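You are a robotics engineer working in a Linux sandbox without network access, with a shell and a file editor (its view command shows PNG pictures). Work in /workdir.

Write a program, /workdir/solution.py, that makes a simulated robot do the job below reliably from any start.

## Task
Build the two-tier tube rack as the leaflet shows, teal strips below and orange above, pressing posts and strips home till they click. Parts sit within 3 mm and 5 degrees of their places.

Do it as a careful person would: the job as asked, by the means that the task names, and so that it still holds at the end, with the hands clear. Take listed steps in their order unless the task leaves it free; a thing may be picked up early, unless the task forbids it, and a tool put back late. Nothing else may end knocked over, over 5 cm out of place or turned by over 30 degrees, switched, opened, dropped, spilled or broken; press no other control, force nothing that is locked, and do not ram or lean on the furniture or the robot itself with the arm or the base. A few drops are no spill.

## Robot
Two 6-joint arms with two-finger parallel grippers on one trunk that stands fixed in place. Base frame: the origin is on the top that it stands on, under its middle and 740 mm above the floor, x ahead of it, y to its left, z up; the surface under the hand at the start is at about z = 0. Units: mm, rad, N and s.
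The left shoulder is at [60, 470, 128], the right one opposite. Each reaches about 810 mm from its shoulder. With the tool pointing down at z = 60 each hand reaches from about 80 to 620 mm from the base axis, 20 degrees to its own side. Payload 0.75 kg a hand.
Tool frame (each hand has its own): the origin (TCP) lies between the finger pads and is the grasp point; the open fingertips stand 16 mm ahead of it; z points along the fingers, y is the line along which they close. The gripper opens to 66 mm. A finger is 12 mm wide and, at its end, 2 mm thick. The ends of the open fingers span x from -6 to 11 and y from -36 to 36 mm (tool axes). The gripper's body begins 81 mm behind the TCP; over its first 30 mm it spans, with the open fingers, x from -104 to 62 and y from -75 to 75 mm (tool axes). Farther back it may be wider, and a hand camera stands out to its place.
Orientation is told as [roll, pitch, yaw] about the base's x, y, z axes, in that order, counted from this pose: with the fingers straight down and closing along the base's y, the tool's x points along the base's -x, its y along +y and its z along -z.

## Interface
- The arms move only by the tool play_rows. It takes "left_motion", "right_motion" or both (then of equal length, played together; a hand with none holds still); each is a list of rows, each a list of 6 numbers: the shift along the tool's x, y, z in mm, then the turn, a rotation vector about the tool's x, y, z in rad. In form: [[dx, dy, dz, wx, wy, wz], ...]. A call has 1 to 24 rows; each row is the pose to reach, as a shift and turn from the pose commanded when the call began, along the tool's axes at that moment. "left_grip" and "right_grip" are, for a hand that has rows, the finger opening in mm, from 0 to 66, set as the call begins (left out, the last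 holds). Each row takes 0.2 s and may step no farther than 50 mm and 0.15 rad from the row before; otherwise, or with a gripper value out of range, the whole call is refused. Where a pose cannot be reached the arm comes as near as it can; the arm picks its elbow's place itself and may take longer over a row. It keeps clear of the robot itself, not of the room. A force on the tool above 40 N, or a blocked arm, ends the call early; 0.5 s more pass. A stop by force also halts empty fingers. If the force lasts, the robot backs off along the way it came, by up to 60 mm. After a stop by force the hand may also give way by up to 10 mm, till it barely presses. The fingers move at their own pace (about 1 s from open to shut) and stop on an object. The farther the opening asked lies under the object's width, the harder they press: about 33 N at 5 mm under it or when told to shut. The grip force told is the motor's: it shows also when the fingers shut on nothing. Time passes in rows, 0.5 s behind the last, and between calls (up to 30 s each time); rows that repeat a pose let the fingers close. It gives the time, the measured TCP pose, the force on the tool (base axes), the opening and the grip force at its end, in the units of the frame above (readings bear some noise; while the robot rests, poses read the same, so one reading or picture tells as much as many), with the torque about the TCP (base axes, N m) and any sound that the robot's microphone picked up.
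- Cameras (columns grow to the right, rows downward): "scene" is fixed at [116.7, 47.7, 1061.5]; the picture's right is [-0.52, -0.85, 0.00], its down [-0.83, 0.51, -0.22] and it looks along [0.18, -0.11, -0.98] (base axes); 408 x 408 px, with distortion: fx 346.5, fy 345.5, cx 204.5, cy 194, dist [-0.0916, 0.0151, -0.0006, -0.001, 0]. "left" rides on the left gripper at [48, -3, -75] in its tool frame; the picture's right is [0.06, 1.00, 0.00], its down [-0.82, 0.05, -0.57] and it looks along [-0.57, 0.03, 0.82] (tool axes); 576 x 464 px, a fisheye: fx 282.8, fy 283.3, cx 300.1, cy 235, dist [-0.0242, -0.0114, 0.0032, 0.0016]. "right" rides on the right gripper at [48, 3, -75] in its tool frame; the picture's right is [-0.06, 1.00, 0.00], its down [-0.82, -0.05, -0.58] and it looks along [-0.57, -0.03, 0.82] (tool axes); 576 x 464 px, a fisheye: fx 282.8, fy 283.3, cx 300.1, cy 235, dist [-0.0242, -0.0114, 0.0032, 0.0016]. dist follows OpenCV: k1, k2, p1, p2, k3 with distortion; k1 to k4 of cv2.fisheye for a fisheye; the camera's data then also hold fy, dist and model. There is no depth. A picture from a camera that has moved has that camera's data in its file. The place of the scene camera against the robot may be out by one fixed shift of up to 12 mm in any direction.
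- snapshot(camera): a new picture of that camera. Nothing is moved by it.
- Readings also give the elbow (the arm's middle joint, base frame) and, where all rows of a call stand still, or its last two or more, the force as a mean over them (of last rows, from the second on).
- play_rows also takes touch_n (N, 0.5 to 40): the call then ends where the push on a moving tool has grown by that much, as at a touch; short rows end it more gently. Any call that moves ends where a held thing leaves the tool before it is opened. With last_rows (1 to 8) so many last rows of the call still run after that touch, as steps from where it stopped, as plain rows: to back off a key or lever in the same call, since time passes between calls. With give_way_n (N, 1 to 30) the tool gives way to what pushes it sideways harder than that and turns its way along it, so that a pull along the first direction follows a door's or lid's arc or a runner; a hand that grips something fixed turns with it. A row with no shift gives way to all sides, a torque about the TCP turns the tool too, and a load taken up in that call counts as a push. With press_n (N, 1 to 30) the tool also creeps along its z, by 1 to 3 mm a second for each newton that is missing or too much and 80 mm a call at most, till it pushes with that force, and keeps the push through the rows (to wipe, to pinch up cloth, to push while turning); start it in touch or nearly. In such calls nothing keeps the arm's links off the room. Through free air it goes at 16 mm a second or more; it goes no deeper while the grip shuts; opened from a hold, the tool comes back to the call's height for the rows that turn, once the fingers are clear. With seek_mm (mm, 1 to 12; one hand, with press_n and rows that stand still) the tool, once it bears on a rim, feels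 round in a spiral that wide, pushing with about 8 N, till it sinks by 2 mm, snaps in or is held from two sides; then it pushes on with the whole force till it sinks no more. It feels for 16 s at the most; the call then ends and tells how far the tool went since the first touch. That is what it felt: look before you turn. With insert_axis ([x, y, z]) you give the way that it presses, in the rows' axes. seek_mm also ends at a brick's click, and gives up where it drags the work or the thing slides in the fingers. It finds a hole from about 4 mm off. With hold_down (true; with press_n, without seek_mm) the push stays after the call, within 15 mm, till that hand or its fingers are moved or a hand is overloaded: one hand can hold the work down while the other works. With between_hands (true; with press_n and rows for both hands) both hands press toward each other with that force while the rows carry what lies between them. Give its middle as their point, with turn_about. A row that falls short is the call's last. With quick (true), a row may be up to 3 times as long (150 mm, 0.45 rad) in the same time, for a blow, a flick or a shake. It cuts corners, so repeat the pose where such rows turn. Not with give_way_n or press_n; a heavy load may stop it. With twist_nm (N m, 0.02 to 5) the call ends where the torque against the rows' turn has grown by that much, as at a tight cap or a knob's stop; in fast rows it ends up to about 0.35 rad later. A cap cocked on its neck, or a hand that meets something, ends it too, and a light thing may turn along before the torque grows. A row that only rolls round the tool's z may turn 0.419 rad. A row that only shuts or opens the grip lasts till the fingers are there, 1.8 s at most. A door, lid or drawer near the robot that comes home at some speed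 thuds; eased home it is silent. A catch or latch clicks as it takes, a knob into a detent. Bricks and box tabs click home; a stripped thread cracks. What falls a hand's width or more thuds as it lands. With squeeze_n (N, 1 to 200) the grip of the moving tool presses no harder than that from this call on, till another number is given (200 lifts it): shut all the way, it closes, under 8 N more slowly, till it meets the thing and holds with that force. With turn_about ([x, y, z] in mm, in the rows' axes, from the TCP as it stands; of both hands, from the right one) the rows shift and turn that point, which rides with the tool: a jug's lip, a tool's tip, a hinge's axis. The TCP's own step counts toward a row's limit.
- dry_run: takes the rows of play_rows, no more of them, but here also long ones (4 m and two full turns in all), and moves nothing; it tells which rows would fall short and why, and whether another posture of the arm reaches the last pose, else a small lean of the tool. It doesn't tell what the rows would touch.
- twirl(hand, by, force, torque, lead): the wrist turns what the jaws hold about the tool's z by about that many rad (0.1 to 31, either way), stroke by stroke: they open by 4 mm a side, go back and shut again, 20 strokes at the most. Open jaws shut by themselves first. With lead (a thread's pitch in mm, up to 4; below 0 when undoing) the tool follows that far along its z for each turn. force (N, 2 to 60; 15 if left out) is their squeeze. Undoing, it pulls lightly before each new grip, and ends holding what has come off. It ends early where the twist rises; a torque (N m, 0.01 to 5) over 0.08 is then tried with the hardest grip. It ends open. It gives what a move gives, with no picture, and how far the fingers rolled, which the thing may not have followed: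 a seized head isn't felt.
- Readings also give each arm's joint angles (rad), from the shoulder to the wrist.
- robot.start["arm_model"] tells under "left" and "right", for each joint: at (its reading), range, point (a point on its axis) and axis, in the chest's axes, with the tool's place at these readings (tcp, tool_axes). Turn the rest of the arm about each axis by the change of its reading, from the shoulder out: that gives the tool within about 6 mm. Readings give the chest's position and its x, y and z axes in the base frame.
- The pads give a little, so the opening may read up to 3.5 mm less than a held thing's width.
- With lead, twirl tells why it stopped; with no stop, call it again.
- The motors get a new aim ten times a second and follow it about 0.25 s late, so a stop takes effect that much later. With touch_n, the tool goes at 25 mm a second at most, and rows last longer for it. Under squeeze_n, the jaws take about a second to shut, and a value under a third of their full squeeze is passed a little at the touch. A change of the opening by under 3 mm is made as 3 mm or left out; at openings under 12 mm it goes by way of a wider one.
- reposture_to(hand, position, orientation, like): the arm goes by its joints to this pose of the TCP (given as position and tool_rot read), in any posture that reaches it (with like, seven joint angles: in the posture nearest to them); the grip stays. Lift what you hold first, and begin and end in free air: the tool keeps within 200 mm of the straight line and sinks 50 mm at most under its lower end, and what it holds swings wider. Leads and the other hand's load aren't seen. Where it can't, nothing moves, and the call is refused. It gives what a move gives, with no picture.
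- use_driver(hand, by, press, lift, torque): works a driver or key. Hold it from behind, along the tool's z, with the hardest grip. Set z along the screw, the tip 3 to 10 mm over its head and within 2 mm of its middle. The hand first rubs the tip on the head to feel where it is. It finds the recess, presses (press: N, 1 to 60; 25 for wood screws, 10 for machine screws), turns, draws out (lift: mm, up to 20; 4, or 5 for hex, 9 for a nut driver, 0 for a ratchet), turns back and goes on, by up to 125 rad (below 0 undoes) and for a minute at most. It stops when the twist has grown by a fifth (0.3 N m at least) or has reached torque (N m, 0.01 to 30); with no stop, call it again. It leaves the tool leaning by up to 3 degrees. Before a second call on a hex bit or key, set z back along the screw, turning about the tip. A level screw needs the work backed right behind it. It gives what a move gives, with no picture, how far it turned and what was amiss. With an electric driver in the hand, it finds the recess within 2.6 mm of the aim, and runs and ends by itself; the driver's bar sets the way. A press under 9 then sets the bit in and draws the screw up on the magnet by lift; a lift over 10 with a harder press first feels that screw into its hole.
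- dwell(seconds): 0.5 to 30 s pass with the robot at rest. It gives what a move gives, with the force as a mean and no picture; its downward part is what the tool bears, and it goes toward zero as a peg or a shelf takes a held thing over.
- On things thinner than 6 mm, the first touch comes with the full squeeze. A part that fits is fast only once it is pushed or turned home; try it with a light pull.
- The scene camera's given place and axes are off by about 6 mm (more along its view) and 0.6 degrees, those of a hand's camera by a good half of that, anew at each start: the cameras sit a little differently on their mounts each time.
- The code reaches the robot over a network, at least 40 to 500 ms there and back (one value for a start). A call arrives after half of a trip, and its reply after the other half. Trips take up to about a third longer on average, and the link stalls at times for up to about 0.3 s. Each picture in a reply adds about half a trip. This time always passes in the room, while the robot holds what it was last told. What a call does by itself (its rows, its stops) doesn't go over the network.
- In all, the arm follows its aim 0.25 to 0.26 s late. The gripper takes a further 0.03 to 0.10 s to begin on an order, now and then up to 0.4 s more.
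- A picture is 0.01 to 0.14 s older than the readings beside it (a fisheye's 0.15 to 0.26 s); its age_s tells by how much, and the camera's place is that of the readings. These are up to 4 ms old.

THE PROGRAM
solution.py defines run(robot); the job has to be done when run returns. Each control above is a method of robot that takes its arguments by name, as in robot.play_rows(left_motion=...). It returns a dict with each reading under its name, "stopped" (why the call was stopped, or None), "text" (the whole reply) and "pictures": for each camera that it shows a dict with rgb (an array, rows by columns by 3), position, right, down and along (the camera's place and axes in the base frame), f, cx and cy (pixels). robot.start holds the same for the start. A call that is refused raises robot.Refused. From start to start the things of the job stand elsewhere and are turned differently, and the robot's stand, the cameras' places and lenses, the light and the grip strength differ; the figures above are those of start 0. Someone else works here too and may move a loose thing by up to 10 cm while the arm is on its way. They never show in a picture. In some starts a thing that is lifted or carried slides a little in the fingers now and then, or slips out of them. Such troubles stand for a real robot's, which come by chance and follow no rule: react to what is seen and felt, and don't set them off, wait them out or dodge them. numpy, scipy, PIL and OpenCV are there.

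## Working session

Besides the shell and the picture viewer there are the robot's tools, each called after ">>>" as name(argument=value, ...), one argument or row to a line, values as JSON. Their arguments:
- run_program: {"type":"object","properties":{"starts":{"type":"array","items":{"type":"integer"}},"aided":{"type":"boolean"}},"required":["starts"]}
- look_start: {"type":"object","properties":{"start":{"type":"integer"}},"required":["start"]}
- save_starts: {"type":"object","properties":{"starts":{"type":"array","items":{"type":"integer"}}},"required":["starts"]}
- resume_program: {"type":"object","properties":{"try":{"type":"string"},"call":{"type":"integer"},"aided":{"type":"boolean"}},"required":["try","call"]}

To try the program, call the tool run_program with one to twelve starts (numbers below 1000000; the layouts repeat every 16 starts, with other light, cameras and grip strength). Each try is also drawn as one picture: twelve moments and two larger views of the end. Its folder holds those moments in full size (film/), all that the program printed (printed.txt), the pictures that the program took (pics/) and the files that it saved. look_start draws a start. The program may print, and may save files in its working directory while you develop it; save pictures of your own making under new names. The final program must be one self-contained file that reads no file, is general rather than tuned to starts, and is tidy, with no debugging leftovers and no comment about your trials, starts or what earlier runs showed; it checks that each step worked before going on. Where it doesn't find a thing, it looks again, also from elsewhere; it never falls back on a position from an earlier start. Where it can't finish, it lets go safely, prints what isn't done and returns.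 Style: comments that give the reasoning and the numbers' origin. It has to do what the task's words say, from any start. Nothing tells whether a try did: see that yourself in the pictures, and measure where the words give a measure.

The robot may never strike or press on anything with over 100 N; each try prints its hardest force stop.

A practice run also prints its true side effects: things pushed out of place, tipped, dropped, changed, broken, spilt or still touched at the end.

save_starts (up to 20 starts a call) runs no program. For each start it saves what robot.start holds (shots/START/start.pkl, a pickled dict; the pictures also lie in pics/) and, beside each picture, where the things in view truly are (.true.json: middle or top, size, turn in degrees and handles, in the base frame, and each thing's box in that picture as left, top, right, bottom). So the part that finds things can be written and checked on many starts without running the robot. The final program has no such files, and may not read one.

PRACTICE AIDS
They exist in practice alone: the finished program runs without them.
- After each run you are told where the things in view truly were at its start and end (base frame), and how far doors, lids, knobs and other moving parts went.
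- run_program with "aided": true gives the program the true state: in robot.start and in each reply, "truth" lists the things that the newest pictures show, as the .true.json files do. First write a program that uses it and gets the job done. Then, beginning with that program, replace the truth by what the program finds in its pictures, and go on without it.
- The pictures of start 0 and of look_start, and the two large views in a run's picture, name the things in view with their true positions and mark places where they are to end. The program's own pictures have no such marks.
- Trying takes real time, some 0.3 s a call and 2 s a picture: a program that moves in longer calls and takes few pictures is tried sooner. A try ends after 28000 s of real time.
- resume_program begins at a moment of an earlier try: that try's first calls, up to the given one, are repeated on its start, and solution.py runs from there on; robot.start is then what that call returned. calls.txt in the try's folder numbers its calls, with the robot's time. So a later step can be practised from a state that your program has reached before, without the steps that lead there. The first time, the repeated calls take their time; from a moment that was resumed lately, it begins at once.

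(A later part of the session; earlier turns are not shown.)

```bash
cd /workdir && cat src/h_job.py | head -c 29000
```

```text
# ---------------------------------------------------------------- the job

# How far above its seat a part first meets its pins, socket or posts; the points of it that must find them; and
# the pitch at which to search for them, about as much as their tapers catch.
ENTRY = {"post": 20.0, "rail": POST_FOOT + POST_LENGTH - UPPER_FOOT, "teal strip": 9.0, "orange strip": 9.0}
KEY = {"post": POST_LENGTH / 2, "rail": POST_Y, "teal strip": PIN_Y, "orange strip": PIN_Y}
SEARCH_PITCH = {"post": 2.0, "rail": 1.4, "teal strip": 1.0, "orange strip": 1.0}
SPIRAL = np.array([np.sqrt(max(i - 1, 0)) * 0.65 * pointing(2.4 * i, np.pi / 2) for i in range(12)])
TIGHTEST = 24.0     # the cost of a pose at which the hand would be some 50 mm deep in something


def hold_doubt(hold, shifts, turns):
    """The covariance of a held part's pose, from shifts and from turns about the pads: each one sigma, in tool axes."""
    lever = hold[:3, 3] - [3.3, 0, 10]
    steps = [np.r_[shift, 0, 0, 0] for shift in shifts] + [np.r_[np.cross(turn, lever), turn] for turn in turns]
    steps = np.array(steps) @ np.kron(np.eye(2), hold[:3, :3])
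    return steps.T @ steps


class Job(World):

    # ------------------------------------------------------------ choosing

    def choose(self, kind, seats):
        """The next move. All seats are shared out among the parts first, so that none is left with a bad match."""
        if kind == "post" and (plan := self.clearing()):
            return plan
        rack, relief, things = self.calibration.rack, self.relief(), self.stock(kind)
        ends = [holds(self.arms, kind, rack @ seat, relief, seated=True) for seat in seats]
        starts = [holds(self.arms, kind, thing.place, self.relief(thing)) for thing in things]
        plans = [[Plan(thing, start, end, seat) for end, seat in zip(ends, seats)]
                 for thing, start in zip(things, starts)]
        costs = np.array([[min(plan.cost, 40) - 5 * self.in_the_way(plan.thing) for plan in row] for row in plans])
        pairs = list(zip(*linear_sum_assignment(costs)))
        if kind == "post":      # the far ones first: the hand leans over the near sockets to reach them
            far = [np.linalg.norm((rack @ seats[j])[:3, 3] - plans[i][j].arm.shoulder) for i, j in pairs]
            i, j = pairs[np.argmax(far)]
        else:
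            i, j = min(pairs, key=lambda p: costs[p])
        plan = plans[i][j]
        say(kind, costs.min(1), plan.arm.side, plan.thing.place[:3, 3], "cost", round(plan.cost, 1), "seat", plan.seat[:3, 3], "grasp", *plan.grasp[:3, 2:].T)
        if plan.cost > 9:
            plan = min([plan] + self.relays(plan.thing, starts[i], ends[j]), key=lambda plan: plan.cost)
            say("  relay", plan.seat is None, round(plan.cost, 1), plan.arm.side, plan.target[:3, 3])
        if not np.isfinite(plan.cost):
            raise Failed(f"a {kind} is out of reach")
        return plan

    def clearing(self):
        """A move for a part that lies so close to the rack that the hand would have no room once the rack is tall."""
        for kind, seats in STEPS[3:]:
            ends = holds(self.arms, kind, self.calibration.rack @ seats[0], self.relief(), seated=True)
            for thing in self.stock(kind):
                now = holds(self.arms, kind, thing.place, self.relief(thing))
                later = holds(self.arms, kind, thing.place, self.relief(thing, finished=True))
                limit = min(Plan(thing, later, ends).cost, 40)
                if limit > Plan(thing, now, ends).cost + 6:
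                    plans = [plan for plan in self.relays(thing, now, ends) if plan.cost < limit]
                    say("  clearing", kind, thing.place[:3, 3], round(limit, 1), [round(plan.cost) for plan in plans][:3])
                    if plans:
                        return min(plans, key=lambda plan: plan.cost)

    def in_the_way(self, thing):
        """Whether it lies on something else, or on the rack."""
        return self.on_rack(thing) or (thing.kind == "tube" and thing.place[2, 3] > 9 and not self.cradled(thing))

    def free_spots(self, thing):
        """Places on the bare table where this part could lie with 20 mm to spare."""
        spots = np.array([pose((x, y, TUBE_RADIUS * (thing.kind in RODS)), rot_z(turn)) for x, y, turn in grid_of(
            np.arange(130, 560, 35), np.arange(-440, 441, 40), np.radians([0, 45, 90, 135]))])
        footprint = grid_of(np.linspace(-0.5, 0.5, 17) * thing.length, [-12, 12], [0])
        return spots[self.relief(thing).depths(apply(spots, footprint) * [1, 1, 0])[2] == 0]

    def relays(self, thing, starts, ends):
        """Moves to a free spot of the table, from where another grasp or the other arm can take it to its seat."""
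        relief, plans = self.relief(thing, finished=True), []
        for place in self.rng.permutation(self.free_spots(thing))[:60 * (thing.kind != "post")]:
            between = holds(self.arms, thing.kind, place, relief)
            plans.append(Plan(thing, starts, between))
            plans[-1].cost += Plan(Thing(thing.kind, place), between, ends).cost + 3
        return plans

    # ------------------------------------------------------------ taking

    def lose(self, thing, reason):
        self.loose.remove(thing)
        self.lost = thing
        raise Setback(reason)

    def fit_alone(self, shot, body, instead_of=None):
        """Fits one body amid the rest, taking the camera's place as given."""
        bodies = [body] + self.scenery(instead_of)
        body.cov = align(shot, shot.camera, np.zeros((6, 6)), bodies, shot.mask, 3)[1][6:12, 6:12]
        return body

    def refit(self, thing, shot, afresh=False):
        """Fits a loose part against the camera as the readings place it, so that the arm's errors cancel."""
        kind, place, share = thing.kind, upright(thing.kind, thing.place), 0
        if thing.standing:      # its ring tells little about its height, which the block fixes
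            cov = spread(1.2, 5, 5, 0, 0, 0) if afresh else spread(1.2, 1.5, 1.5, 0, 0, 0)
        elif afresh:
            cov = spread(8, 8, 10, 0, 0.08, 0.04) if kind in RODS else spread(4, 4, 5, 0.02, 0.05, 0.03)
        else:                   # between two postures, the readings' errors differ by about a millimetre
            cov = thing.cov + spread(1.1, 1.1, 0.8, 0.005, 0.005, 0.005)
        places = [place]
        if not thing.standing and not self.on_rack(thing):      # the rack is no ground to trace a part against
            traced, share = trace_bar(shot, kind, place, 90 * afresh, 2 + 10 * afresh)
            if afresh and share > 0.4:
                places.append(traced)
        if kind in RODS and not thing.standing:
            along, across = (25, 10) if afresh else (14, 7)
            fits = [fit_rod(shot, place, cov, thing.length, along, across) for place in places]
            place, cov, share, ends = max(fits, key=lambda fit: fit[3])
            place[2, 3] = max(place[2, 3], TUBE_RADIUS - 3)       # on the table, but for the readings' errors
            thing.ends = ends + thing.ends * (not afresh)
            there = share > (0.25 if self.on_rack(thing) else 0.45)
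        else:
            def fitted(start):
                return self.fit_alone(shot, Thing(kind, start, cov), thing)

            fit = best_lookalike(fitted, places) if kind == "rail" else fitted(places[-1])
            place, cov = fit.place, fit.cov
            there = share > 0.35 or fit.seen > 11 and fit.support > (0.33 if thing.standing else 0.45)
            say("      edges", fit.seen, round(fit.support, 2))
            thing.support, thing.evidence, thing.share = fit.support, fit.evidence, share   #dev
        say("    refit", round(share, 2), place[:3, 3] - thing.place[:3, 3], place[:3, 3], np.degrees(place[2, :2]))
        if not there:
            self.lose(thing, f"a {kind} is no longer where it was")
        thing.place, thing.cov = place, cov

    def measure(self, arm, thing, near):
        """Looks at a part from afar; once more if it has moved, for then the picture may not show all of it.

        A tube may lie aslant on other things, which only shows from two sides.
        """
        for _ in range(3):
            before = thing.place[:3, 3].copy()
            if thing.standing:
                self.refit(thing, self.look(arm, before + np.outer([45, 65], Z), near, 140), True)
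            elif thing.kind in RODS:
                across = upright(thing.kind, thing.place)[:3, 1]
                for k in (1, -1):
                    self.refit(thing, self.look(arm, thing.line(5), near, 190, 30 * (0.3 * k * across - Z)), k > 0)
            else:
                self.refit(thing, self.look(arm, thing.line(5), near, 200), True)
            if np.linalg.norm(thing.place[:3, 3] - before) < 20:
                break
        if thing.kind == "post" and not thing.standing:     # its slant has to be known well, as it is on the bare table
            thing.perched = thing.line()[:, 2].max() > 13
            if thing.perched:
                raise Setback("a post lies on something")
            thing.place = pose(thing.place[:3, 3], rot_z(np.arctan2(thing.place[1, 0], thing.place[0, 0])))
            thing.cov[4] = thing.cov[:, 4] = 0

    def turn_up(self, plan):
        """A fallen strip or rail may rest on another side, which its outline from two sides tells. Then it is turned
        over its lower edge, or first carried off as it lies to where there is room for that."""
        arm, thing, areas = plan.arm, plan.thing, 0
        for k in (1, -1):
            aim = 30 * (0.3 * k * thing.place[:3, 1] - Z)
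            shot = self.look(arm, thing.line(5), arm.joints(plan.source @ plan.grasp), 200, aim)
            found = match_outlines(shot, thing.kind, thing.place)
            areas = areas + np.array([area for area, _ in found])
            thing.place = found[areas.argmax()][1]
        roll, _, corners = resting_ways(thing.kind, thing.place)[areas.argmax()]
        say("    rests", round(np.degrees(roll)), areas.astype(int), thing.place[:3, 3])
        if areas.max() < 1.2 * LEAST_AREA[thing.kind.split()[-1]]:
            self.lose(thing, f"a {thing.kind} is no longer where it was")
        thing.fallen = roll != 0
        if not thing.fallen:
            return
        tipping, relief = Tipping(thing.kind, np.sign(roll), corners), self.relief(thing)
        cost, tools = tipping.best(arm, thing.place, relief)
        say("    tipping", round(cost, 1))
        opening = 2 * corners[:, 1].max() + 14
        if cost > 6 and self.carry_off(thing, shifted(thing.place, 4 * Z), opening, min(cost, TIGHTEST),
                                       lambda arm, spot: tipping.best(arm, spot, relief)[0]):
            return
        if cost > TIGHTEST:
            raise Setback(f"there is no room to turn a {thing.kind} upright")
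        self.tip_over(arm, thing, tipping, tools)

    def reach_down(self, arm, tools, opening):
        over = shifted(tools[0], 22 * Z)
        self.travel(arm, arm.joints(over), hold=2, grip=opening)
        arm.settle(over, FINGERTIPS, [2, 2, 4], 3)
        for tool in tools:
            arm.line(tool, pace=8, hold=1, free=False)
            arm.settle(tool, FINGERTIPS, [2, 2, 1.5], 3, BEARING)

    def tip_over(self, arm, thing, tipping, tools):
        self.reach_down(arm, tools[:1 + tipping.pinched], tipping.opening)
        if tipping.pinched:
            arm.grip(0, 4)
        say("    pinched", arm.opening, apply(inverse(thing.place), apply(arm.true_pose(), FINGERTIPS[0])))
        arm.follow(arm.joints(tools[1:]), hold=1, free=False)
        say("    tipped", apply(inverse(thing.place), apply(arm.true_pose(), FINGERTIPS[0])), arm.force)
        arm.grip(tipping.opening, 2)
        self.lift(arm)
        thing.place = thing.place @ pose(tipping.landing)

    def carry_off(self, thing, line, opening, limit, drawback):
        """Grips a part as it lies, with the fingertips down to the x axis of `line`, and lays it on the bare table.

        False if there is no way that costs less than the limit, with the drawback of the spot for that arm counted in.
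        """
        relief, (grasps, dislike) = self.relief(thing), grasps_across(thing.length)
        spots = self.rng.permutation(self.free_spots(thing))[:60]
        spots = shifted(np.r_[spots, spots @ pose(rotation=rot_z(np.pi))], -TUBE_RADIUS * Z * (thing.kind in RODS))
        options = []
        for arm in self.arms:
            first = pose_costs(arm, line @ grasps, opening, relief, LIFT) + dislike
            for spot in spots if first.min() < limit else []:
                last = pose_costs(arm, shifted(spot, 6 * Z) @ grasps, opening, relief, LIFT)
                costs = first + last + drawback(arm, spot)
                options.append((costs.min(), arm, grasps[costs.argmin()], spot))
        cost, arm, grasp, spot = min(options, key=lambda option: option[0], default=(np.inf,) * 4)
        say("    carrying", round(cost, 1))
        if cost >= limit:
            return False
        if self.on_rack(thing):
            self.sight_rack(self.look(arm, thing.line(5), arm.joints(line @ grasp), 200))
        self.call_up(arm)
        self.reach_down(arm, [line @ grasp], opening)
        arm.grip(0, 5)
        say("    gripped", arm.opening, apply(inverse(line), apply(arm.true_pose(), FINGERTIPS[0])), arm.force)
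        self.loose.remove(thing)
        arm.load = Thing(thing.kind, inverse(arm.true_pose()) @ line, held=True)
        arm.load.source = source = thing.place if thing.source is None else thing.source
        self.lift(arm)
        self.travel(arm, arm.joints(shifted(spot, 28 * Z) @ inverse(arm.load.place)), hold=1)
        arm.sink(spot[:3, 3], 30)
        self.lost, self.lost.source = Thing(thing.kind, spot), source
        self.release(arm)
        return True

    def take_down(self, thing):
        """A part that has fallen on the rack or on other things is laid on the table first."""
        seat = self.calibration.rack @ dict(STEPS)[thing.kind][0]
        ends = holds(self.arms, thing.kind, seat, self.relief(thing), seated=True)
        relief = self.relief(thing, finished=True)

        def drawback(arm, spot):
            place = shifted(spot, TUBE_RADIUS * Z * (thing.kind in RODS))
            return min(Plan(thing, holds([arm], thing.kind, place, relief), ends).cost, 12)

        # Its place is known to 10 mm or so: the fingers open wide, if they have the room.
        line, width = shifted(upright("tube", thing.place), -3.5 * Z), 12 if thing.kind in RODS else 28
        if not (self.carry_off(thing, line, width + 32, 12, drawback)
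                or self.carry_off(thing, line, width + 15, TIGHTEST + 6, drawback)):
            raise Failed(f"a {thing.kind} has fallen where the hands cannot get at it")

    def take(self, plan):
        """Measures the part from afar and from close by, and grips it. Gives the plan as it was carried out."""
        arm, thing, kind = plan.arm, plan.thing, plan.thing.kind
        self.measure(arm, thing, arm.joints(plan.source @ plan.grasp))
        relief = self.relief(thing)
        plan = Plan(thing, holds([arm], kind, thing.place, relief), plan.ends, plan.seat)
        if plan.cost > TIGHTEST:
            raise Setback(f"the hand has no room to take a {kind}")
        thing.misses = thing.misses + 3 * (GRASPS[kind].poses[:, :3, 2] @ plan.grasp[:3, 2] > 0.99)
        turn = inverse(upright(kind, thing.place)) @ plan.source
        above = shifted(plan.source @ plan.grasp, 28 * Z)
        # Wide open, the fingers hide the least; but they may not have the room.
        roomy = relief.depths(apply(above, hand_points(66)))[1] == 0
        self.travel(arm, arm.joints(above), hold=2, grip=66 if roomy else min(plan.opening + 12, 66))
        self.refit(thing, arm.snapshot())
        if kind in RODS and not thing.standing and thing.ends < 3:      # of five: the close look shows only one
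            self.lose(thing, f"the ends of a {kind} do not show")
        if (upright(kind, thing.place) @ turn)[:3, 0] @ plan.source[:3, 0] < 0:
            raise Setback("a rail lies the other way round")

        plan.source = upright(kind, thing.place) @ turn
        tool, strip = plan.source @ plan.grasp, "strip" in kind
        over = shifted(tool, (10 if strip else 18) * Z)
        arm.line(over, grip=plan.opening, hold=3)
        arm.settle(over, FINGERTIPS, [1.1, 1.1, 4] if strip else [2, 2, 5], 4)
        arm.line(shifted(tool, -2.0 * strip * Z), pace=8, hold=1, free=not strip)
        arm.settle(shifted(tool, -0.8 * strip * Z), FINGERTIPS, [2.2, 2.2, 1.8 if strip else 1.0], 3, BEARING)
        miss = apply(arm.true_pose(), FINGERTIPS[0]) - apply(tool, FINGERTIPS[0])
        say("    at grasp", miss, arm.force, arm.opening)
        if np.abs(miss / [3.2, 3.2, 7 if kind == "rail" else 3.2]).max() > 1:      # a rail may be held higher
            self.lose(thing, "the fingers did not get down beside the part")
        if arm.force[2] > BEARING:      # pressed on the table, the fingers would scrape as they close
            arm.send([arm.poised(arm.q)] * 2)
        for _ in range(2):      # the gripper may be late
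            arm.grip(0, 3)
            say("    closed", arm.opening, arm.reply[arm.side + "_grip_force"], apply(arm.true_pose(), FINGERTIPS[0]) - apply(tool, FINGERTIPS[0]))
            if abs(arm.opening + 0.7 - plan.width) < 2:       # the pads give about 0.7 mm
                break
        else:
            arm.grip(min(plan.opening + 8, 66))
            self.lose(thing, "the fingers did not close on the part")

        # Closing centres the part between the fingers and turns it into their plane.
        hold = inverse(arm.true_pose()) @ plan.source
        hold = pose(hold[:3, 3] * [1, 0, 1], rot_vec(np.cross(hold[:3, :3] @ plan.grasp[:3, 1], Y)) @ hold[:3, :3])
        along = hold[:3, 0]
        self.loose.remove(thing)
        doubt = hold_doubt(hold, np.diag([1.4, 0.3, 1.3]), [0.02 * along, 0.015 * Y, 0.006 * np.cross(along, Y)])
        arm.load = Thing(kind, hold, doubt, held=True)
        arm.load.misses, arm.load.source = thing.misses, plan.source
        return plan

    def lift(self, arm, by=LIFT):
        arm.follow([raised(arm, arm.q, h) for h in np.linspace(0, by, int(by / 15) + 2)[1:]])

    def release(self, arm):
        arm.load = None
        arm.grip(min(arm.opening + 11.5, 66), 2)
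        self.lift(arm)

    def put_aside(self, arm):
        """A post goes back into the block; any other part to the nearest free spot that suits the way it is held."""
        load, place = arm.load, arm.load.source
        spots = self.free_spots(load)
        if len(spots) and not (load.kind == "post" and abs(place[2, 0]) > 0.8):
            spots = np.r_[spots, spots @ pose(rotation=rot_z(np.pi))]
            tools = spots @ inverse(load.place)
            costs = pose_costs(arm, tools, arm.opening + 11.5, self.relief(), LIFT)
            costs += np.abs(arm.joints(tools) - arm.q).sum(1)
            place = spots[costs.argmin()] if np.isfinite(costs.min()) else place
        self.set_down(arm, place)

    def set_down(self, arm, place):
        """Puts the held part at a place off the rack."""
        load = arm.load
        self.travel(arm, arm.joints(shifted(place @ inverse(load.place), 32 * Z)), hold=1)
        self.sight_load(arm, arm.snapshot())
        tool = place @ inverse(load.place)
        arm.settle(shifted(tool, 28 * Z), load.line(), [1.2, 1.2, 4], 4)
        arm.line(shifted(tool, 4 * Z), pace=8, free=False)
        arm.sink(place[:3, 3], 9)
        self.loose.append(Thing(load.kind, upright(load.kind, arm.true_pose() @ load.place)))
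        self.loose[-1].misses = load.misses
        self.release(arm)

    # ------------------------------------------------------------ placing

    def sight_load(self, arm, shot):
        """Fits the held part. It may have slid, mostly downward, and turned between the pads; so a wide search
        is made as well, and counts if it explains clearly more edges."""
        load, down = arm.load, -arm.true_pose()[2, :3] * [1, 0, 1]
        creep = hold_doubt(load.place, [0.2 * X, 0.2 * Z], [0.003 * Y])
        slide = hold_doubt(load.place, [5 * down, 4 * X, 2 * Z], [0.06 * Y])
        near, wide = [self.fit_alone(shot, Body(load.pieces, inverse(arm.mount) @ load.place, cov, carried=True))
                      for cov in (load.cov + creep, load.cov + slide)]
        slid = wide.support > 0.5 and wide.evidence > 1.1 * near.evidence + 3.5
        # Of a post between the fingers, more or less shows with its lean: there, the share of edges found counts too.
        slid |= load.kind == "post" and wide.support > near.support + 0.17 and wide.evidence > 0.9 * near.evidence
        say("    load", "SLID" * int(slid), *[(b.seen, round(b.support, 2), round(b.evidence), step_to(load.place, arm.mount @ b.place) * [1, 1, 1, 57, 57, 57]) for b in (near, wide)])
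        body = wide if slid else near
        load.place, load.cov = arm.mount @ body.place, body.cov

    def sight_both(self, arm):
        """A close picture of the held part over its seat; False if the rack does not show where it should."""
        shot = arm.snapshot()
        there = self.sight_rack(shot, least=14)     # the hand hides most of the rack, but the rest is near
        self.sight_load(arm, shot)
        return there

    def tool_for(self, arm, place):
        """The tool's pose with the held part at a place in the rack's axes."""
        return self.calibration.rack @ place @ inverse(arm.load.place)

    def off_seat(self, arm, target, points):
        """How far these points of the held part are from their places, in the rack's axes."""
        return apply(inverse(self.calibration.rack) @ arm.true_pose() @ arm.load.place, points) - apply(target, points)

    def hover(self, arm, target, height):
        """A wide look at the rack, and then a close one from over the seat; once more, if the two disagree."""
        kind, over = arm.load.kind, shifted(target, height * Z)
        marks = grid_of([-RAIL_X, RAIL_X], np.linspace(-POST_Y, POST_Y, 5), [30 if kind == "post" else target[2, 3]])
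        for _ in range(2):
            self.sight_load(arm, self.look_at_rack(arm, marks, over))
            if min(arm.slack(arm.joints(self.tool_for(arm, place))) for place in (target, over)) < -0.08:
                raise Setback("the seat is out of reach with the part held like this")
            # A strip or a rail would hide the very rail that it is to meet: it steps aside, towards the arm.
            side = np.sign(apply(inverse(self.calibration.rack), arm.shoulder)[0] - target[0, 3]) * (kind not in RODS)
            self.travel(arm, arm.joints(self.tool_for(arm, shifted(over, 28 * side * X))), hold=1)
            if self.sight_both(arm):
                break

    def look_at_rack(self, arm, points, held_at=None):
        """A picture of these points of the rack, measured against the rack, which may have been pushed or moved."""
        for attempt, doubt in enumerate((2, 8, 2, 8)):
            if attempt == 2:
                self.relocate_rack()
            self.calibration.loosen_rack((doubt, doubt, doubt / 130))
            near = None if held_at is None else arm.joints(self.tool_for(arm, held_at))
            shot = self.look(arm, apply(self.calibration.rack, points), near, 200)
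            if self.sight_rack(shot):
                return shot
        raise Setback("the rack does not show from close by")

    def push_on(self, arm, target):
        """Tries the part on its pins, socket or posts in a spiral of light touches; once it sinks, presses it home."""
        kind, entry = arm.load.kind, ENTRY[arm.load.kind]
        keys = np.outer([1] if kind == "post" else [1, -1], KEY[kind] * X)
        self.hover(arm, target, entry + 16)
        point = apply(self.calibration.rack @ target, keys).mean(0)
        # The shoulder lowers the part along an arc, which is to pass through the aim where the part enters.
        arc = arm.rates(point + entry * Z)[:, 1]
        arm.clicked = False
        for offset in SPIRAL * SEARCH_PITCH[kind]:
            def over():
                return shifted(self.tool_for(arm, shifted(target, offset + (entry - 1) * Z)), 6 * arc / arc[2])

            arm.line(over(), pace=12, hold=1)
            self.sight_both(arm)
            arm.settle(over(), apply(arm.load.place, keys), [0.8, 0.8, 2.5], 5)
            say("    over", offset, *self.off_seat(arm, target, keys))
            arm.sink(point, entry + 14)
            height = self.off_seat(arm, target, keys)[:, 2].mean()
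            say("      down", *self.off_seat(arm, target, keys), arm.force)
            # A post may be wedged in its socket by the arc: a light, straight push frees it.
            if kind == "post" and 0.45 < height / entry < 0.82:
                height = arm.press(apply(arm.load.place, keys[0]), point, 12, 0)[2]
            # On the rim, a part is as high as its entry; with one end only on a pin or post, half as high.
            if height < (0.7 if "strip" in kind else 0.45) * entry and self.press_home(arm, target, keys):
                return True
            self.lift(arm, max(entry + 5 - self.off_seat(arm, target, keys)[:, 2].min(), 4))
            self.calibration.loosen_rack((0.7, 0.7, 0.005))
            arm.load.cov = arm.load.cov + hold_doubt(arm.load.place, [0.5 * Z], [0.015 * Y])
        return False

    def press_home(self, arm, target, keys):
        """Presses till it clicks; push fits take up to 30 N. A rail has no click, and only has to be down."""
        kind, point = arm.load.kind, apply(arm.load.place, keys).mean(0)
        home = apply(self.calibration.rack @ target, keys).mean(0)
        if kind == "rail":
            return abs(arm.press(point, home, 16, 10)[2]) < 4.5
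        off = arm.press(point, home, 36, 3.5 if kind == "post" else 10)
        if kind == "post" and not arm.clicked and off[2] < -3.5:
            self.press_top(arm, target)
            return True
        return arm.clicked

    def press_top(self, arm, seat):
        """In a weak grip a post slides before it clicks: it is let go, and the shut fingers press on its top."""
        post, R = Thing("post", self.calibration.rack @ seat), arm.true_pose()[:3, :3]
        tip = FINGERTIPS[0] - 5 * np.clip(3 * R[2, 0], -1, 1) * X       # of leaning fingertips, the lower corner
        self.release(arm)
        self.loose.append(post)

        def over(height):
            return pose(post.line()[1] + height * Z - R @ tip, R)

        for _ in range(3):
            arm.line(over(25), grip=66, hold=4)
            self.refit(post, arm.snapshot(), True)      # till it is home, it leans in its socket
            arm.grip(0)
            arm.line(over(7), hold=1)
            arm.settle(over(7), [tip], [1, 1, 2.5], 5)
            arm.sink(post.line()[1], 13)
            off = arm.press(tip, post.line()[1], 36, 5)
            self.lift(arm, 20)
            if arm.clicked or np.abs(off).max() < 4:    # having borne the whole force, it is home in any case
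                return self.loose.remove(post)
        raise Setback("a post does not click")

    def lay_tube(self, arm, target, attempt):
        """A tube has under 1 mm to spare at each end. So one end is dipped into its pocket and slid to the back wall.

        A second attempt dips and slides farther, in case the tube is not where it is thought to be in the fingers.
        """
        self.hover(arm, target, 28)

        def dipped(k, angle, out, up):
            end = target[:3, 3] + k * TUBE_LENGTH / 2 * X
            return self.tool_for(arm, pose(end + k * out * X + up * Z, rot_y(k * angle)) @ pose(-end) @ target)

        # First the end that the camera sees, if the arm allows.
        seen = -np.sign((target @ inverse(arm.load.place))[0, 0])
        first = max((seen, -seen), key=lambda k: min(arm.slack(arm.joints(dipped(k, 0.08, 0, 18))), 0.03))
        ends, pads = np.outer([1, -1], TUBE_LENGTH / 2 * X), -(arm.load.place[:3, 3] @ arm.load.place[:3, 0]) * X
        angle, back, out, up = ((0.08, -6, 3, 2.5), (0.11, -10, 7, 0))[attempt]
        for k in (first, -first):
            arm.line(dipped(k, angle, back, 18), hold=1)
            arm.settle(dipped(k, angle, back, 18), arm.load.line(), [2, 1.8, 4], 3)
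            for place in (dipped(k, angle, back, up), dipped(k, angle, out, up), dipped(k, 0, out - 0.5, 2)):
                arm.line(place, pace=5, free=False)
                say("    tube", k, *self.off_seat(arm, target, ends), arm.force)
            arm.sink(apply(self.calibration.rack @ target, pads), 12)
            height = self.off_seat(arm, target, pads)[2]
            say("    tube down", round(height, 1), pads[0].round(), *self.off_seat(arm, target, ends), arm.force)
            # With an end on top of a wall, its middle would stay 6.5 mm too high; with nothing under it, it sinks on.
           
```

```bash
cd /workdir && cat src/h_job.py | tail -c +29001
```

```text
 if -6 < height < 4 + 1.5 * attempt:
                return True
            self.lift(arm, 20 - min(height, 2))
        return False

    def inspect_rail(self, arm, seat):
        """A rail has no click to vouch for it. An end that has missed its post lies 13 mm or more too high."""
        for _ in range(2):
            self.calibration.loosen_rack((2, 2, 0.015))
            rack = self.calibration.rack
            rail, turned = [Thing("rail", rack @ seat @ pose(rotation=rot_z(turn)), spread(2, 2, 5, 0.02, 0.05, 0.02))
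                            for turn in FACINGS["rail"]]
            shot = self.look(arm, rail.line(5))
            self.sight_rack(shot, [rail])
            align(shot, shot.camera, shot.cov, [turned] + self.scenery(), shot.mask, 3)
            off = apply(inverse(rack), rail.line()) - Thing("rail", seat).line()
            say("    check", rail.seen, round(rail.support, 2), round(turned.support, 2), *off)
            if turned.evidence > 1.1 * rail.evidence:
                rail = turned
            elif off[:, 2].max() < 7.5 and rail.support > 0.4:
                return
        self.loose.append(rail)
        raise Setback("a rail is not in its seat")

    def inspect_tubes(self, arm, wanted, newest=None):
        """Looks at the ends of the tubes of one tier, till each end of those `wanted` has been seen in its pocket.

        A tube that shows out of its pocket twice, or once with no picture to the contrary, is taken to be loose again.
        """
        tier = [part for part in self.built if part.kind == "tube" and part.place[2, 3] == wanted[0].place[2, 3]]
        votes = {(part, k): 0 for part in tier for k in (1, -1)}
        for _ in range(4):
            open_ends = [(part, k) for (part, k), vote in votes.items() if vote == -1 or vote == 0 and part in wanted]
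            if not open_ends:
                break
            ends = np.array([part.place[:3, 3] + k * x * X for part, k in open_ends for x in (95, 115)])
            shot = self.look_at_rack(arm, ends)
            for part, k in votes:
                filled = pocket_filled(shot, self.calibration.rack @ part.place, k)
                votes[part, k] += {True: 1, None: 0, False: -1}[filled]
            say("    pockets", [(int(part.place[1, 3]), vote) for (part, k), vote in votes.items() if vote < 1])
        astray = [part for part in tier if min(votes[part, 1], votes[part, -1]) < 0]
        for part in astray:
            self.built.remove(part)
            part.place, part.perched = self.calibration.rack @ part.place, True
            if part is newest:
                self.lost = part
            else:
                self.loose.append(part)
        if astray:
            raise Setback("a tube is not in its pockets")

    def deliver(self, plan):
        """Brings the held part into its seat, and checks that it is there."""
        arm, kind = plan.arm, plan.thing.kind
        target = inverse(self.calibration.rack) @ plan.target
        for attempt in range(2):
            if self.lay_tube(arm, target, attempt) if kind == "tube" else self.push_on(arm, target):
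                break
            self.lift(arm, 25)
        else:
            if "strip" in kind:     # a tube that sticks out would be in its way
                self.put_aside(arm)
                self.inspect_tubes(arm, [part for part in self.built if part.kind == "tube"][-5:])
            raise Setback(f"a {kind} does not go in")
        self.release(arm)
        if kind == "rail":
            self.inspect_rail(arm, plan.seat)
        self.built.append(Thing(kind, plan.seat))
        self.built[-1].source = plan.source
        if kind == "tube":
            self.inspect_tubes(arm, self.built[-1:], self.built[-1])

    # ------------------------------------------------------------ step by step

    def recover(self):
        """Gets the hands free."""
        for arm in sorted(self.arms, key=lambda arm: arm is not self.busy):
            if arm.load and arm.opening < 5:
                self.lost, arm.load = arm.load, None
                self.lost.place = arm.true_pose() @ self.lost.place
            if arm is self.busy:
                self.lift(arm)
            if arm.load:
                self.call_up(arm)
                self.put_aside(arm)

    def open_step(self):
        """The first step of the leaflet that is not done: its number, the kind of part, and the empty seats."""
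        for number, (kind, seats) in enumerate(STEPS):
            empty = [seat for seat in seats if not any(np.allclose(part.place, seat) for part in self.built)]
            if empty:
                return number, kind, empty

    def carry_out(self, plan):
        if plan.thing.fallen and plan.thing.kind not in RODS:
            return self.turn_up(plan)
        plan = self.take(plan)
        self.lift(plan.arm)
        if plan.seat is None:
            self.set_down(plan.arm, plan.target)
        else:
            self.deliver(plan)

    def build(self):
        """Moves part after part. A step may take two moves for each seat, as with relays, and 16 more for setbacks;
        but an arm that keeps running into things is not sent there again."""
        moves, bumps, trouble = [0] * len(STEPS), 0, None
        while step := self.open_step():
            number, kind, seats = step
            if not moves[number] and not trouble:   #dev
                self.checkpoint(number)   #dev
            moves[number] += 1
            if moves[number] > 2 * len(STEPS[number][1]) + 16 or bumps > 4:
                raise Failed(f"a {kind} could not be put in ({trouble})")
            try:
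                if trouble:
                    self.recover()
                    trouble = None
                self.watch()
                if perched := [thing for thing in self.loose if thing.perched]:
                    self.take_down(perched[0])
                else:
                    self.search(kind, len(seats))
                    self.carry_out(self.choose(kind, seats))
            except (Setback, self.robot.Refused) as setback:
                say("SETBACK", setback)
                trouble, bumps = setback, bumps + ("force on the tool" in str(setback))
        self.checkpoint(len(STEPS))   #dev

    def withdraw(self):
        """Leaves the hands empty and clear of everything."""
        for _ in range(3):
            try:
                if any(arm.load for arm in self.arms):
                    self.recover()
                if self.busy:
                    self.travel(self.busy, self.resting(self.busy), grip=66)
                return
            except (Setback, self.robot.Refused) as setback:
                print(f"Held up while withdrawing: {setback}.")

    def missing(self):
        counts = {kind: COUNT[kind] - sum(part.kind == kind for part in self.built) for kind in COUNT}
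        return ", ".join(f"{count} x {kind}" for kind, count in counts.items() if count)


def run(robot):
    job = Job(robot)
    try:
        job.survey()
        job.build()
        print("The rack is built.")
    except Exception as reason:     # whatever has ended the job, the hands still have to let go
        say("FAILED", reason, __import__("traceback").format_exc() * (not isinstance(reason, Failed)))
        print(f"Not done: {reason}. Not built in: {job.missing()}.")
    job.withdraw()
```

```bash
cd /workdir && cat src/c_shapes.py; cat dev/t_move.py; cat dev/t_rest.py
```

```text
# ---------------------------------------------------------------- the kit
# Sizes in mm, measured in close pictures of the parts. The rack's axes: x along the tubes, y along
# the rails, z up from the table under its middle.

PLATE_TOP = 6.0
RAIL_X = 105.0          # the rails' middle lines
RAIL_TOP = 24.5         # above a rail's foot
POCKET_FLOOR = 11.6
POCKET_PITCH = 28.0
POST_Y = 87.0
PIN_Y = 42.0
POST_FOOT = 6.0         # a post's lower end, in its socket and in the wooden block alike
UPPER_FOOT = 118.0      # an upper rail's foot
TUBE_LENGTH, POST_LENGTH, TUBE_RADIUS = 220.0, 130.0, 6.0


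def plate_shape():
    s, a, b, r, z = Shape(WHITE), 122.0, 104.0, 12.7, PLATE_TOP
    s.box((-a, r - b, 0), (a, b - r, z))
    s.box((r - a, -b, 0), (a - r, b, z))
    for k in (1, -1):
        s.line((k * a, r - b, z), (k * a, b - r, z), -k * X, -3 * Z, 30)
        s.line((r - a, k * b, z), (a - r, k * b, z), -k * Y, -3 * Z, 40)
    for i, (u, v) in enumerate([(1, 1), (-1, 1), (-1, -1), (1, -1)]):
        s.arc((u * (a - r), v * (b - r), z), r, (-1, 0), (0, -3), 4, span=(i * np.pi / 2, (i + 1) * np.pi / 2))
    return s


def rail_shape(upper):
    """A rail with its back wall towards +x. An upper one stands on its bosses, whose sockets face down."""
    s, side, wall, end, top, floor = Shape(BLACK), 9.93, 5.93, 75.6, RAIL_TOP, POCKET_FLOOR
    foot, boss_top = (1.5, 24.6) if upper else (0.0, 20.0)
    s.box((-side, -end, foot), (side, end, floor))
    s.box((wall, -end, foot), (side, end, top))
    ys = np.r_[-end, np.add.outer(np.arange(-2, 3) * POCKET_PITCH, [-6.57, 6.57]).ravel(), end]
    for a, b in ys.reshape(-1, 2):
        s.box((-side, a, foot), (side, b, top))
        s.line((-side, a + 1, top), (-side, b - 1, top), X, -Z, 3)
    for a, b in ys[1:-1].reshape(-1, 2):
        s.line((-side, a + 1, floor), (-side, b - 1, floor), X, -Z, 3)
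        s.line((wall, a + 1, top), (wall, b - 1, top), X, -Z, 3, RECESS)
        for y, k in ((a, -1), (b, 1)):
            s.line((1 - side, y, top), (wall - 1, y, top), k * Y, -Z, 3, RECESS)
            s.line((-side, y, floor + 1), (-side, y, top - 1), k * Y, X, 2, RECESS)
    s.line((side, -end, top), (side, end, top), -X, -Z, 26)
    for k in (1, -1):
        s.line((k * side, -end, foot), (k * side, end, foot), Z, -k * X, 26)
        s.line((-side, k * end, top), (side, k * end, top), -k * Y, -Z, 5)
        for x in (side, -side):
            s.line((x, k * end, 3), (x, k * end, top - 2), -k * Y, -np.sign(x) * X, 3)
        s.cylinder(0, k * POST_Y, 10.05, 0, boss_top, 5)
        s.arc((0, k * POST_Y, boss_top), 10.05, (-1, 0), (0, -1), 18)
        s.arc((0, k * POST_Y, 0), 10.05, (0, 1), (-1, 0), 18)
        if not upper:
            s.arc((0, k * POST_Y, boss_top), 7.4, (1, 0), (0, -1), 10, RECESS)
        s.cylinder(0, k * PIN_Y, 2.6, top - 1, 32.0, 2)
    return s


def strip_shape(hue):
    """A strip along y, with the rib that serves as its handle."""
    s = Shape(hue)
    for a, b, low, top, n in ((9.95, 72.0, 1.5, 8.1, 26), (5.6, 27.8, 7.0, 13.7, 10)):
        s.box((-a, -b, low), (a, b, top))
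        for k in (1, -1):
            s.line((k * a, -b, top), (k * a, b, top), -k * X, -Z, n, CREASE)
            s.line((1 - a, k * b, top), (a - 1, k * b, top), -k * Y, -Z, int(a * 0.8), CREASE)
    for k in (1, -1):
        s.line((k * 9.95, -72, 1.5), (k * 9.95, 72, 1.5), 6.6 * Z, -k * X, 13)
        s.line((-9, k * 72, 1.5), (9, k * 72, 1.5), 6.6 * Z, -k * Y, 4)
        s.arc((0, k * PIN_Y, 8.1), 3.0, (1, 0), (0, -1), 10, RECESS)
    return s


def rod_shape(length, top_only=False):
    """A tube or post along z, about its middle."""
    s = Shape(STEEL)
    s.cylinder(0, 0, TUBE_RADIUS, -length / 2, length / 2, 0 if top_only else int(length / 5))
    for k in (1,) if top_only else (1, -1):
        s.arc((0, 0, k * length / 2), TUBE_RADIUS, (0, -k), (-1, 0), 16)
        s.arc((0, 0, k * length / 2), 5.35, (1, 0), (0, -k), 16, RECESS)
    return s


def sleeve_shape(length):
    """A rod in the rack, a little too thick: it also blots out the rack's edges right beside it."""
    s = Shape(STEEL)
    s.cylinder(0, 0, TUBE_RADIUS + 1.5, -length / 2 - 1.5, length / 2 + 1.5)
    return s


PLATE, LOWER_RAIL, UPPER_RAIL = plate_shape(), rail_shape(False), rail_shape(True)
STRIPS = {hue: strip_shape(hue) for hue in HUE}
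TUBE, POST = rod_shape(TUBE_LENGTH), rod_shape(POST_LENGTH)


def rail_place(side, height):
    """A rail on the rack's side +1 or -1, its pockets facing inward."""
    return pose((side * RAIL_X, 0, height), rot_z(0 if side > 0 else np.pi))


def standing_at(x, y):
    """The place of an upright post."""
    return pose((x, y, POST_FOOT + POST_LENGTH / 2), rot_y(-np.pi / 2))


BASE = [(PLATE, pose())] + [(LOWER_RAIL, rail_place(side, PLATE_TOP)) for side in (1, -1)]

# A loose part's own axes: x along it, z up from its underside (a rod's: from its middle line); a rail's
# back wall is on the -y side.
ALONG = pose(rotation=rot_z(-np.pi / 2))
PIECES = {"tube": [(TUBE, pose(rotation=rot_y(np.pi / 2)))], "post": [(POST, pose(rotation=rot_y(np.pi / 2)))],
          "teal strip": [(STRIPS[TEAL], ALONG)], "orange strip": [(STRIPS[ORANGE], ALONG)],
          "rail": [(UPPER_RAIL, ALONG)]}
LENGTH = {"tube": TUBE_LENGTH, "post": POST_LENGTH, "teal strip": 144.0, "orange strip": 144.0, "rail": 194.0}
RODS = ("tube", "post")
FACINGS = {kind: (0, np.pi) if kind == "rail" else (0,) for kind in PIECES}     # a rail's pockets may face either way
# A rail's pockets and ribs repeat, so much of it fits as well when it is turned round or shifted by some of them.
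LOOKALIKES = [pose((n * POCKET_PITCH / 2, 0, 0), rot_z(turn)) for n in range(-4, 5) for turn in FACINGS["rail"]]
SLEEVES = {kind: [(sleeve_shape(LENGTH[kind]), pose(rotation=rot_y(np.pi / 2)))] for kind in RODS}
# Seen from above, a standing post mirrors the ground around it all the way up; only its top shows well.
STANDING_POST = [(rod_shape(POST_LENGTH, top_only=True), pose(rotation=rot_y(np.pi / 2)))]

# After a fall, a strip or a rail may rest on another side of its cross-section: (half width, height) of its
# corners, and the rolls about its length at which its middle of mass is over a side.
SECTIONS = {"strip": ([(9.95, 0), (9.95, 8.1), (5.6, 13.7)], (0, 90, -90, 128, -128, 180)),
            "rail": ([(9.95, 0), (9.95, RAIL_TOP)], (0, 90, -90))}


def resting_ways(kind, place):
    """The ways in which a part may lie instead of upright at this place: (roll, place, cross-section's corners)."""
    if kind in RODS:
        return [(0, place, None)]
    half, rolls = SECTIONS[kind.split()[-1]]
    ways = []
    for roll in np.radians(rolls):
        corners = np.array([(0, k * y, z) for y, z in half for k in (1, -1)]) @ rot_x(roll).T
        shift = -np.array([0, (corners[:, 1].min() + corners[:, 1].max()) / 2, corners[:, 2].min()])
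        for turn in FACINGS[kind]:
            ways.append((roll, place @ pose(shift, rot_x(roll) @ rot_z(turn)), corners + shift))
    return ways


# ---------------------------------------------------------------- the fingers
# Tool axes, with y counted from the fingertip's inner edge; triangulated from pictures at several openings.

TIP = 16.0              # the fingertips stand this far ahead of the TCP
FINGERTIPS = np.array([(3.3, 0, TIP)])      # midway between them
FINGER_OUTLINE = np.array([(8.3, 0, TIP), (8.3, 1.7, TIP), (19.2, 25.8, -38.5), (28, 27, -47), (31, 29, -58),
                           (20, 70, -70), (-45, 60, -85), (-45, 12, -85), (-27.1, 7.1, -54), (-1.6, 0, TIP)])
KNUCKLE_OUTLINE = np.array([(20, 7, -39), (28.5, 7, -48), (28.5, 27, -48), (20, 27, -60), (20, 9, -60)])


def finger_shape(k):
    s, outline = Shape(FINGER), FINGER_OUTLINE * [1, k, 1]
    s.line(outline[0] - 0.5 * X, outline[-1] + 0.5 * X, k * Y, k * Y, 6)
    s.line(outline[-1], 0.15 * outline[-1] + 0.85 * outline[-2], k * Y, k * Y, 24)
    s.line(outline[1], 0.3 * outline[1] + 0.7 * outline[2], -X, -X, 16)
    return s


def fingers(opening):
    return [(finger_shape(k), pose((0, k * opening / 2, 0))) for k in (1, -1)]


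def finger_mask(picture, mount, opening):
    """The pixels that the fingers hide, with a margin of 3."""
    mask = np.zeros((picture.height, picture.width), np.uint8)
    for k in (1, -1):
        for outline in (FINGER_OUTLINE, KNUCKLE_OUTLINE):
            corners = (outline + [0, opening / 2, 0]) * [1, k, 1]
            points = np.linspace(corners, np.roll(corners, -1, 0), 8, endpoint=False, axis=1).reshape(-1, 3)
            cv2.fillPoly(mask, [np.rint(picture.pixels(apply(inverse(mount), points))).astype(np.int32)], 1)
    return cv2.dilate(mask, cv2.getStructuringElement(cv2.MORPH_ELLIPSE, (7, 7)))
# t_move.py KIND PATTERN N : refit with the prior moved at random
exec(open('/workdir/dev/cases.py').read())
say=lambda *a:None
kind,pat,N=sys.argv[1],sys.argv[2],int(sys.argv[3])
C=[c for c in load_cases('runs/'+pat) if c['what']=='refit' and kind in c['kind'] and c['ok'] and c['args'] and c['args'][0]]
rng=np.random.default_rng(0); res=[]; t0=time.time()
def go(c,s,place):
    w=world_of(c); w.__class__=Job; t=w.loose[c['index']]; t.place=place; t.cov=t.doubt()
    try: w.refit(t,s,True)
    except Setback: return None
    return t
sup=[]
for c in C[:int(sys.argv[4]) if len(sys.argv)>4 else None]:
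    s=shot_of(c); true=c['after']
    if 'strip' not in kind:
        t=true_of(c,true[:3,3],kind)
        if t is None or np.linalg.norm(np.array(t['centre'][:2])-true[:2,3])>14: continue
    for k in range(N+1):
        d=rng.uniform(15,100)*pointing(rng.uniform(0,7),np.pi/2)*(k>0)*[1,rng.choice([1,0.25]),1]
        P=c['place'] if k==0 else upright(c['kind'],true)@pose(d,rot_z(rng.normal()*0.04))
        r=go(c,s,P)
        if r is None: e=-1
        else: e=np.linalg.norm(r.place[:2,3]-true[:2,3])+100*(kind=='rail' and r.place[:3,0]@true[:3,0]<0)
        res.append((k>0,e))
        if k==0: sup.append(getattr(r,'support',0))
        if e>4 or k==0 and e<0: print(c['run'][-3:],c['n'],k,d.round(),round(e,1),None if r is None else (inverse(true)@r.place)[:3,3].round(),None if r is None else round(r.support,2))
res=np.array(res)
for m in (0,1):
    e=res[res[:,0]==m,1]; print('moved' if m else 'still','right',((e>=0)&(e<=4)).sum(),'lost',(e<0).sum(),'wrong',(e>4).sum())
print(np.percentile(sup,[0,5,25,50]),time.time()-t0)
__name__='x'; exec(open('/workdir/dev/t_change.py').read())
cv2.setNumThreads(1)
C=[]
for f in sorted(glob.glob('runs/*/cases2.pkl')):
    R=pickle.load(open(f,'rb'))[0]; last=None
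    for a,b in zip(R[::2],R[1::2]):
        if last is not None and np.linalg.norm(last-a['place'][:3,3])<4: continue
        last=a['place'][:3,3]; C.append((a,b))
out=[];ims=[]
for i,(a,b) in enumerate(C):
    kind,place,areas,ev,sup=a['kind'],a['place'],0,0,0; shots=[shot_of(a),shot_of(b)]
    for s in shots:
        found=match_outlines(s,kind,place); areas=areas+np.array([x for x,_ in found]); place=found[areas.argmax()][1]
    E=[]
    for j,(roll,way,_) in enumerate(resting_ways(kind,place)):
        T=found[j][1]@inverse(place)@way; e=[]
        cov=np.kron(np.eye(2),T[:3,:3].T@place[:3,:3]); cov=cov@spread(4,4,1.2,0.02,0.01,0.03)@cov.T
        for s in shots:
            t=Thing(kind,T,cov); align(s,s.camera,np.zeros((6,6)),[t],s.mask,3); e.append((t.evidence,t.support*t.seen,t.seen))
        E.append(np.sum(e,0))
    E=np.array(E)
    tr=[(x['tilt'],x['foot_top_z']) for x in a['truth'] or [] if 'rail' in x['name'] and kind=='rail' and np.linalg.norm(np.array(x['centre'][:2])-place[:2,3])<40]
    print(i,a['run'][:3],a['run'][-2:],a['n'],kind[0],areas.argmax(),(areas/100).round().astype(int),'|',(E[:,1]/E[:,2]).argmax(),(100*E[:,1]/E[:,2]).round().astype(int),E[:,0].round().astype(int),tr,flush=True)
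    out.append((areas,E))
    s=shots[0]; x,y=np.meshgrid(np.arange(-110,110,0.8),np.arange(-28,28,0.8))
    im=np.vstack([s.colours(s.pixels(apply(inverse(s.camera),apply(place,np.dstack([x,y,0*x+8])))),s.rgb.astype(np.float32)) for s in shots])
    im=np.ascontiguousarray((255*(im/255)**0.7).clip(0,255).astype(np.uint8)[...,::-1]); cv2.putText(im,str(i),(3,14),0,0.5,(0,255,255),1); ims.append(im)
while len(ims)%7: ims.append(0*ims[0])
cv2.imwrite('pics/m.png',np.vstack([np.hstack(ims[i:i+7]) for i in range(0,len(ims),7)])); pickle.dump(out,open('dev/rest.pkl','wb'))
```

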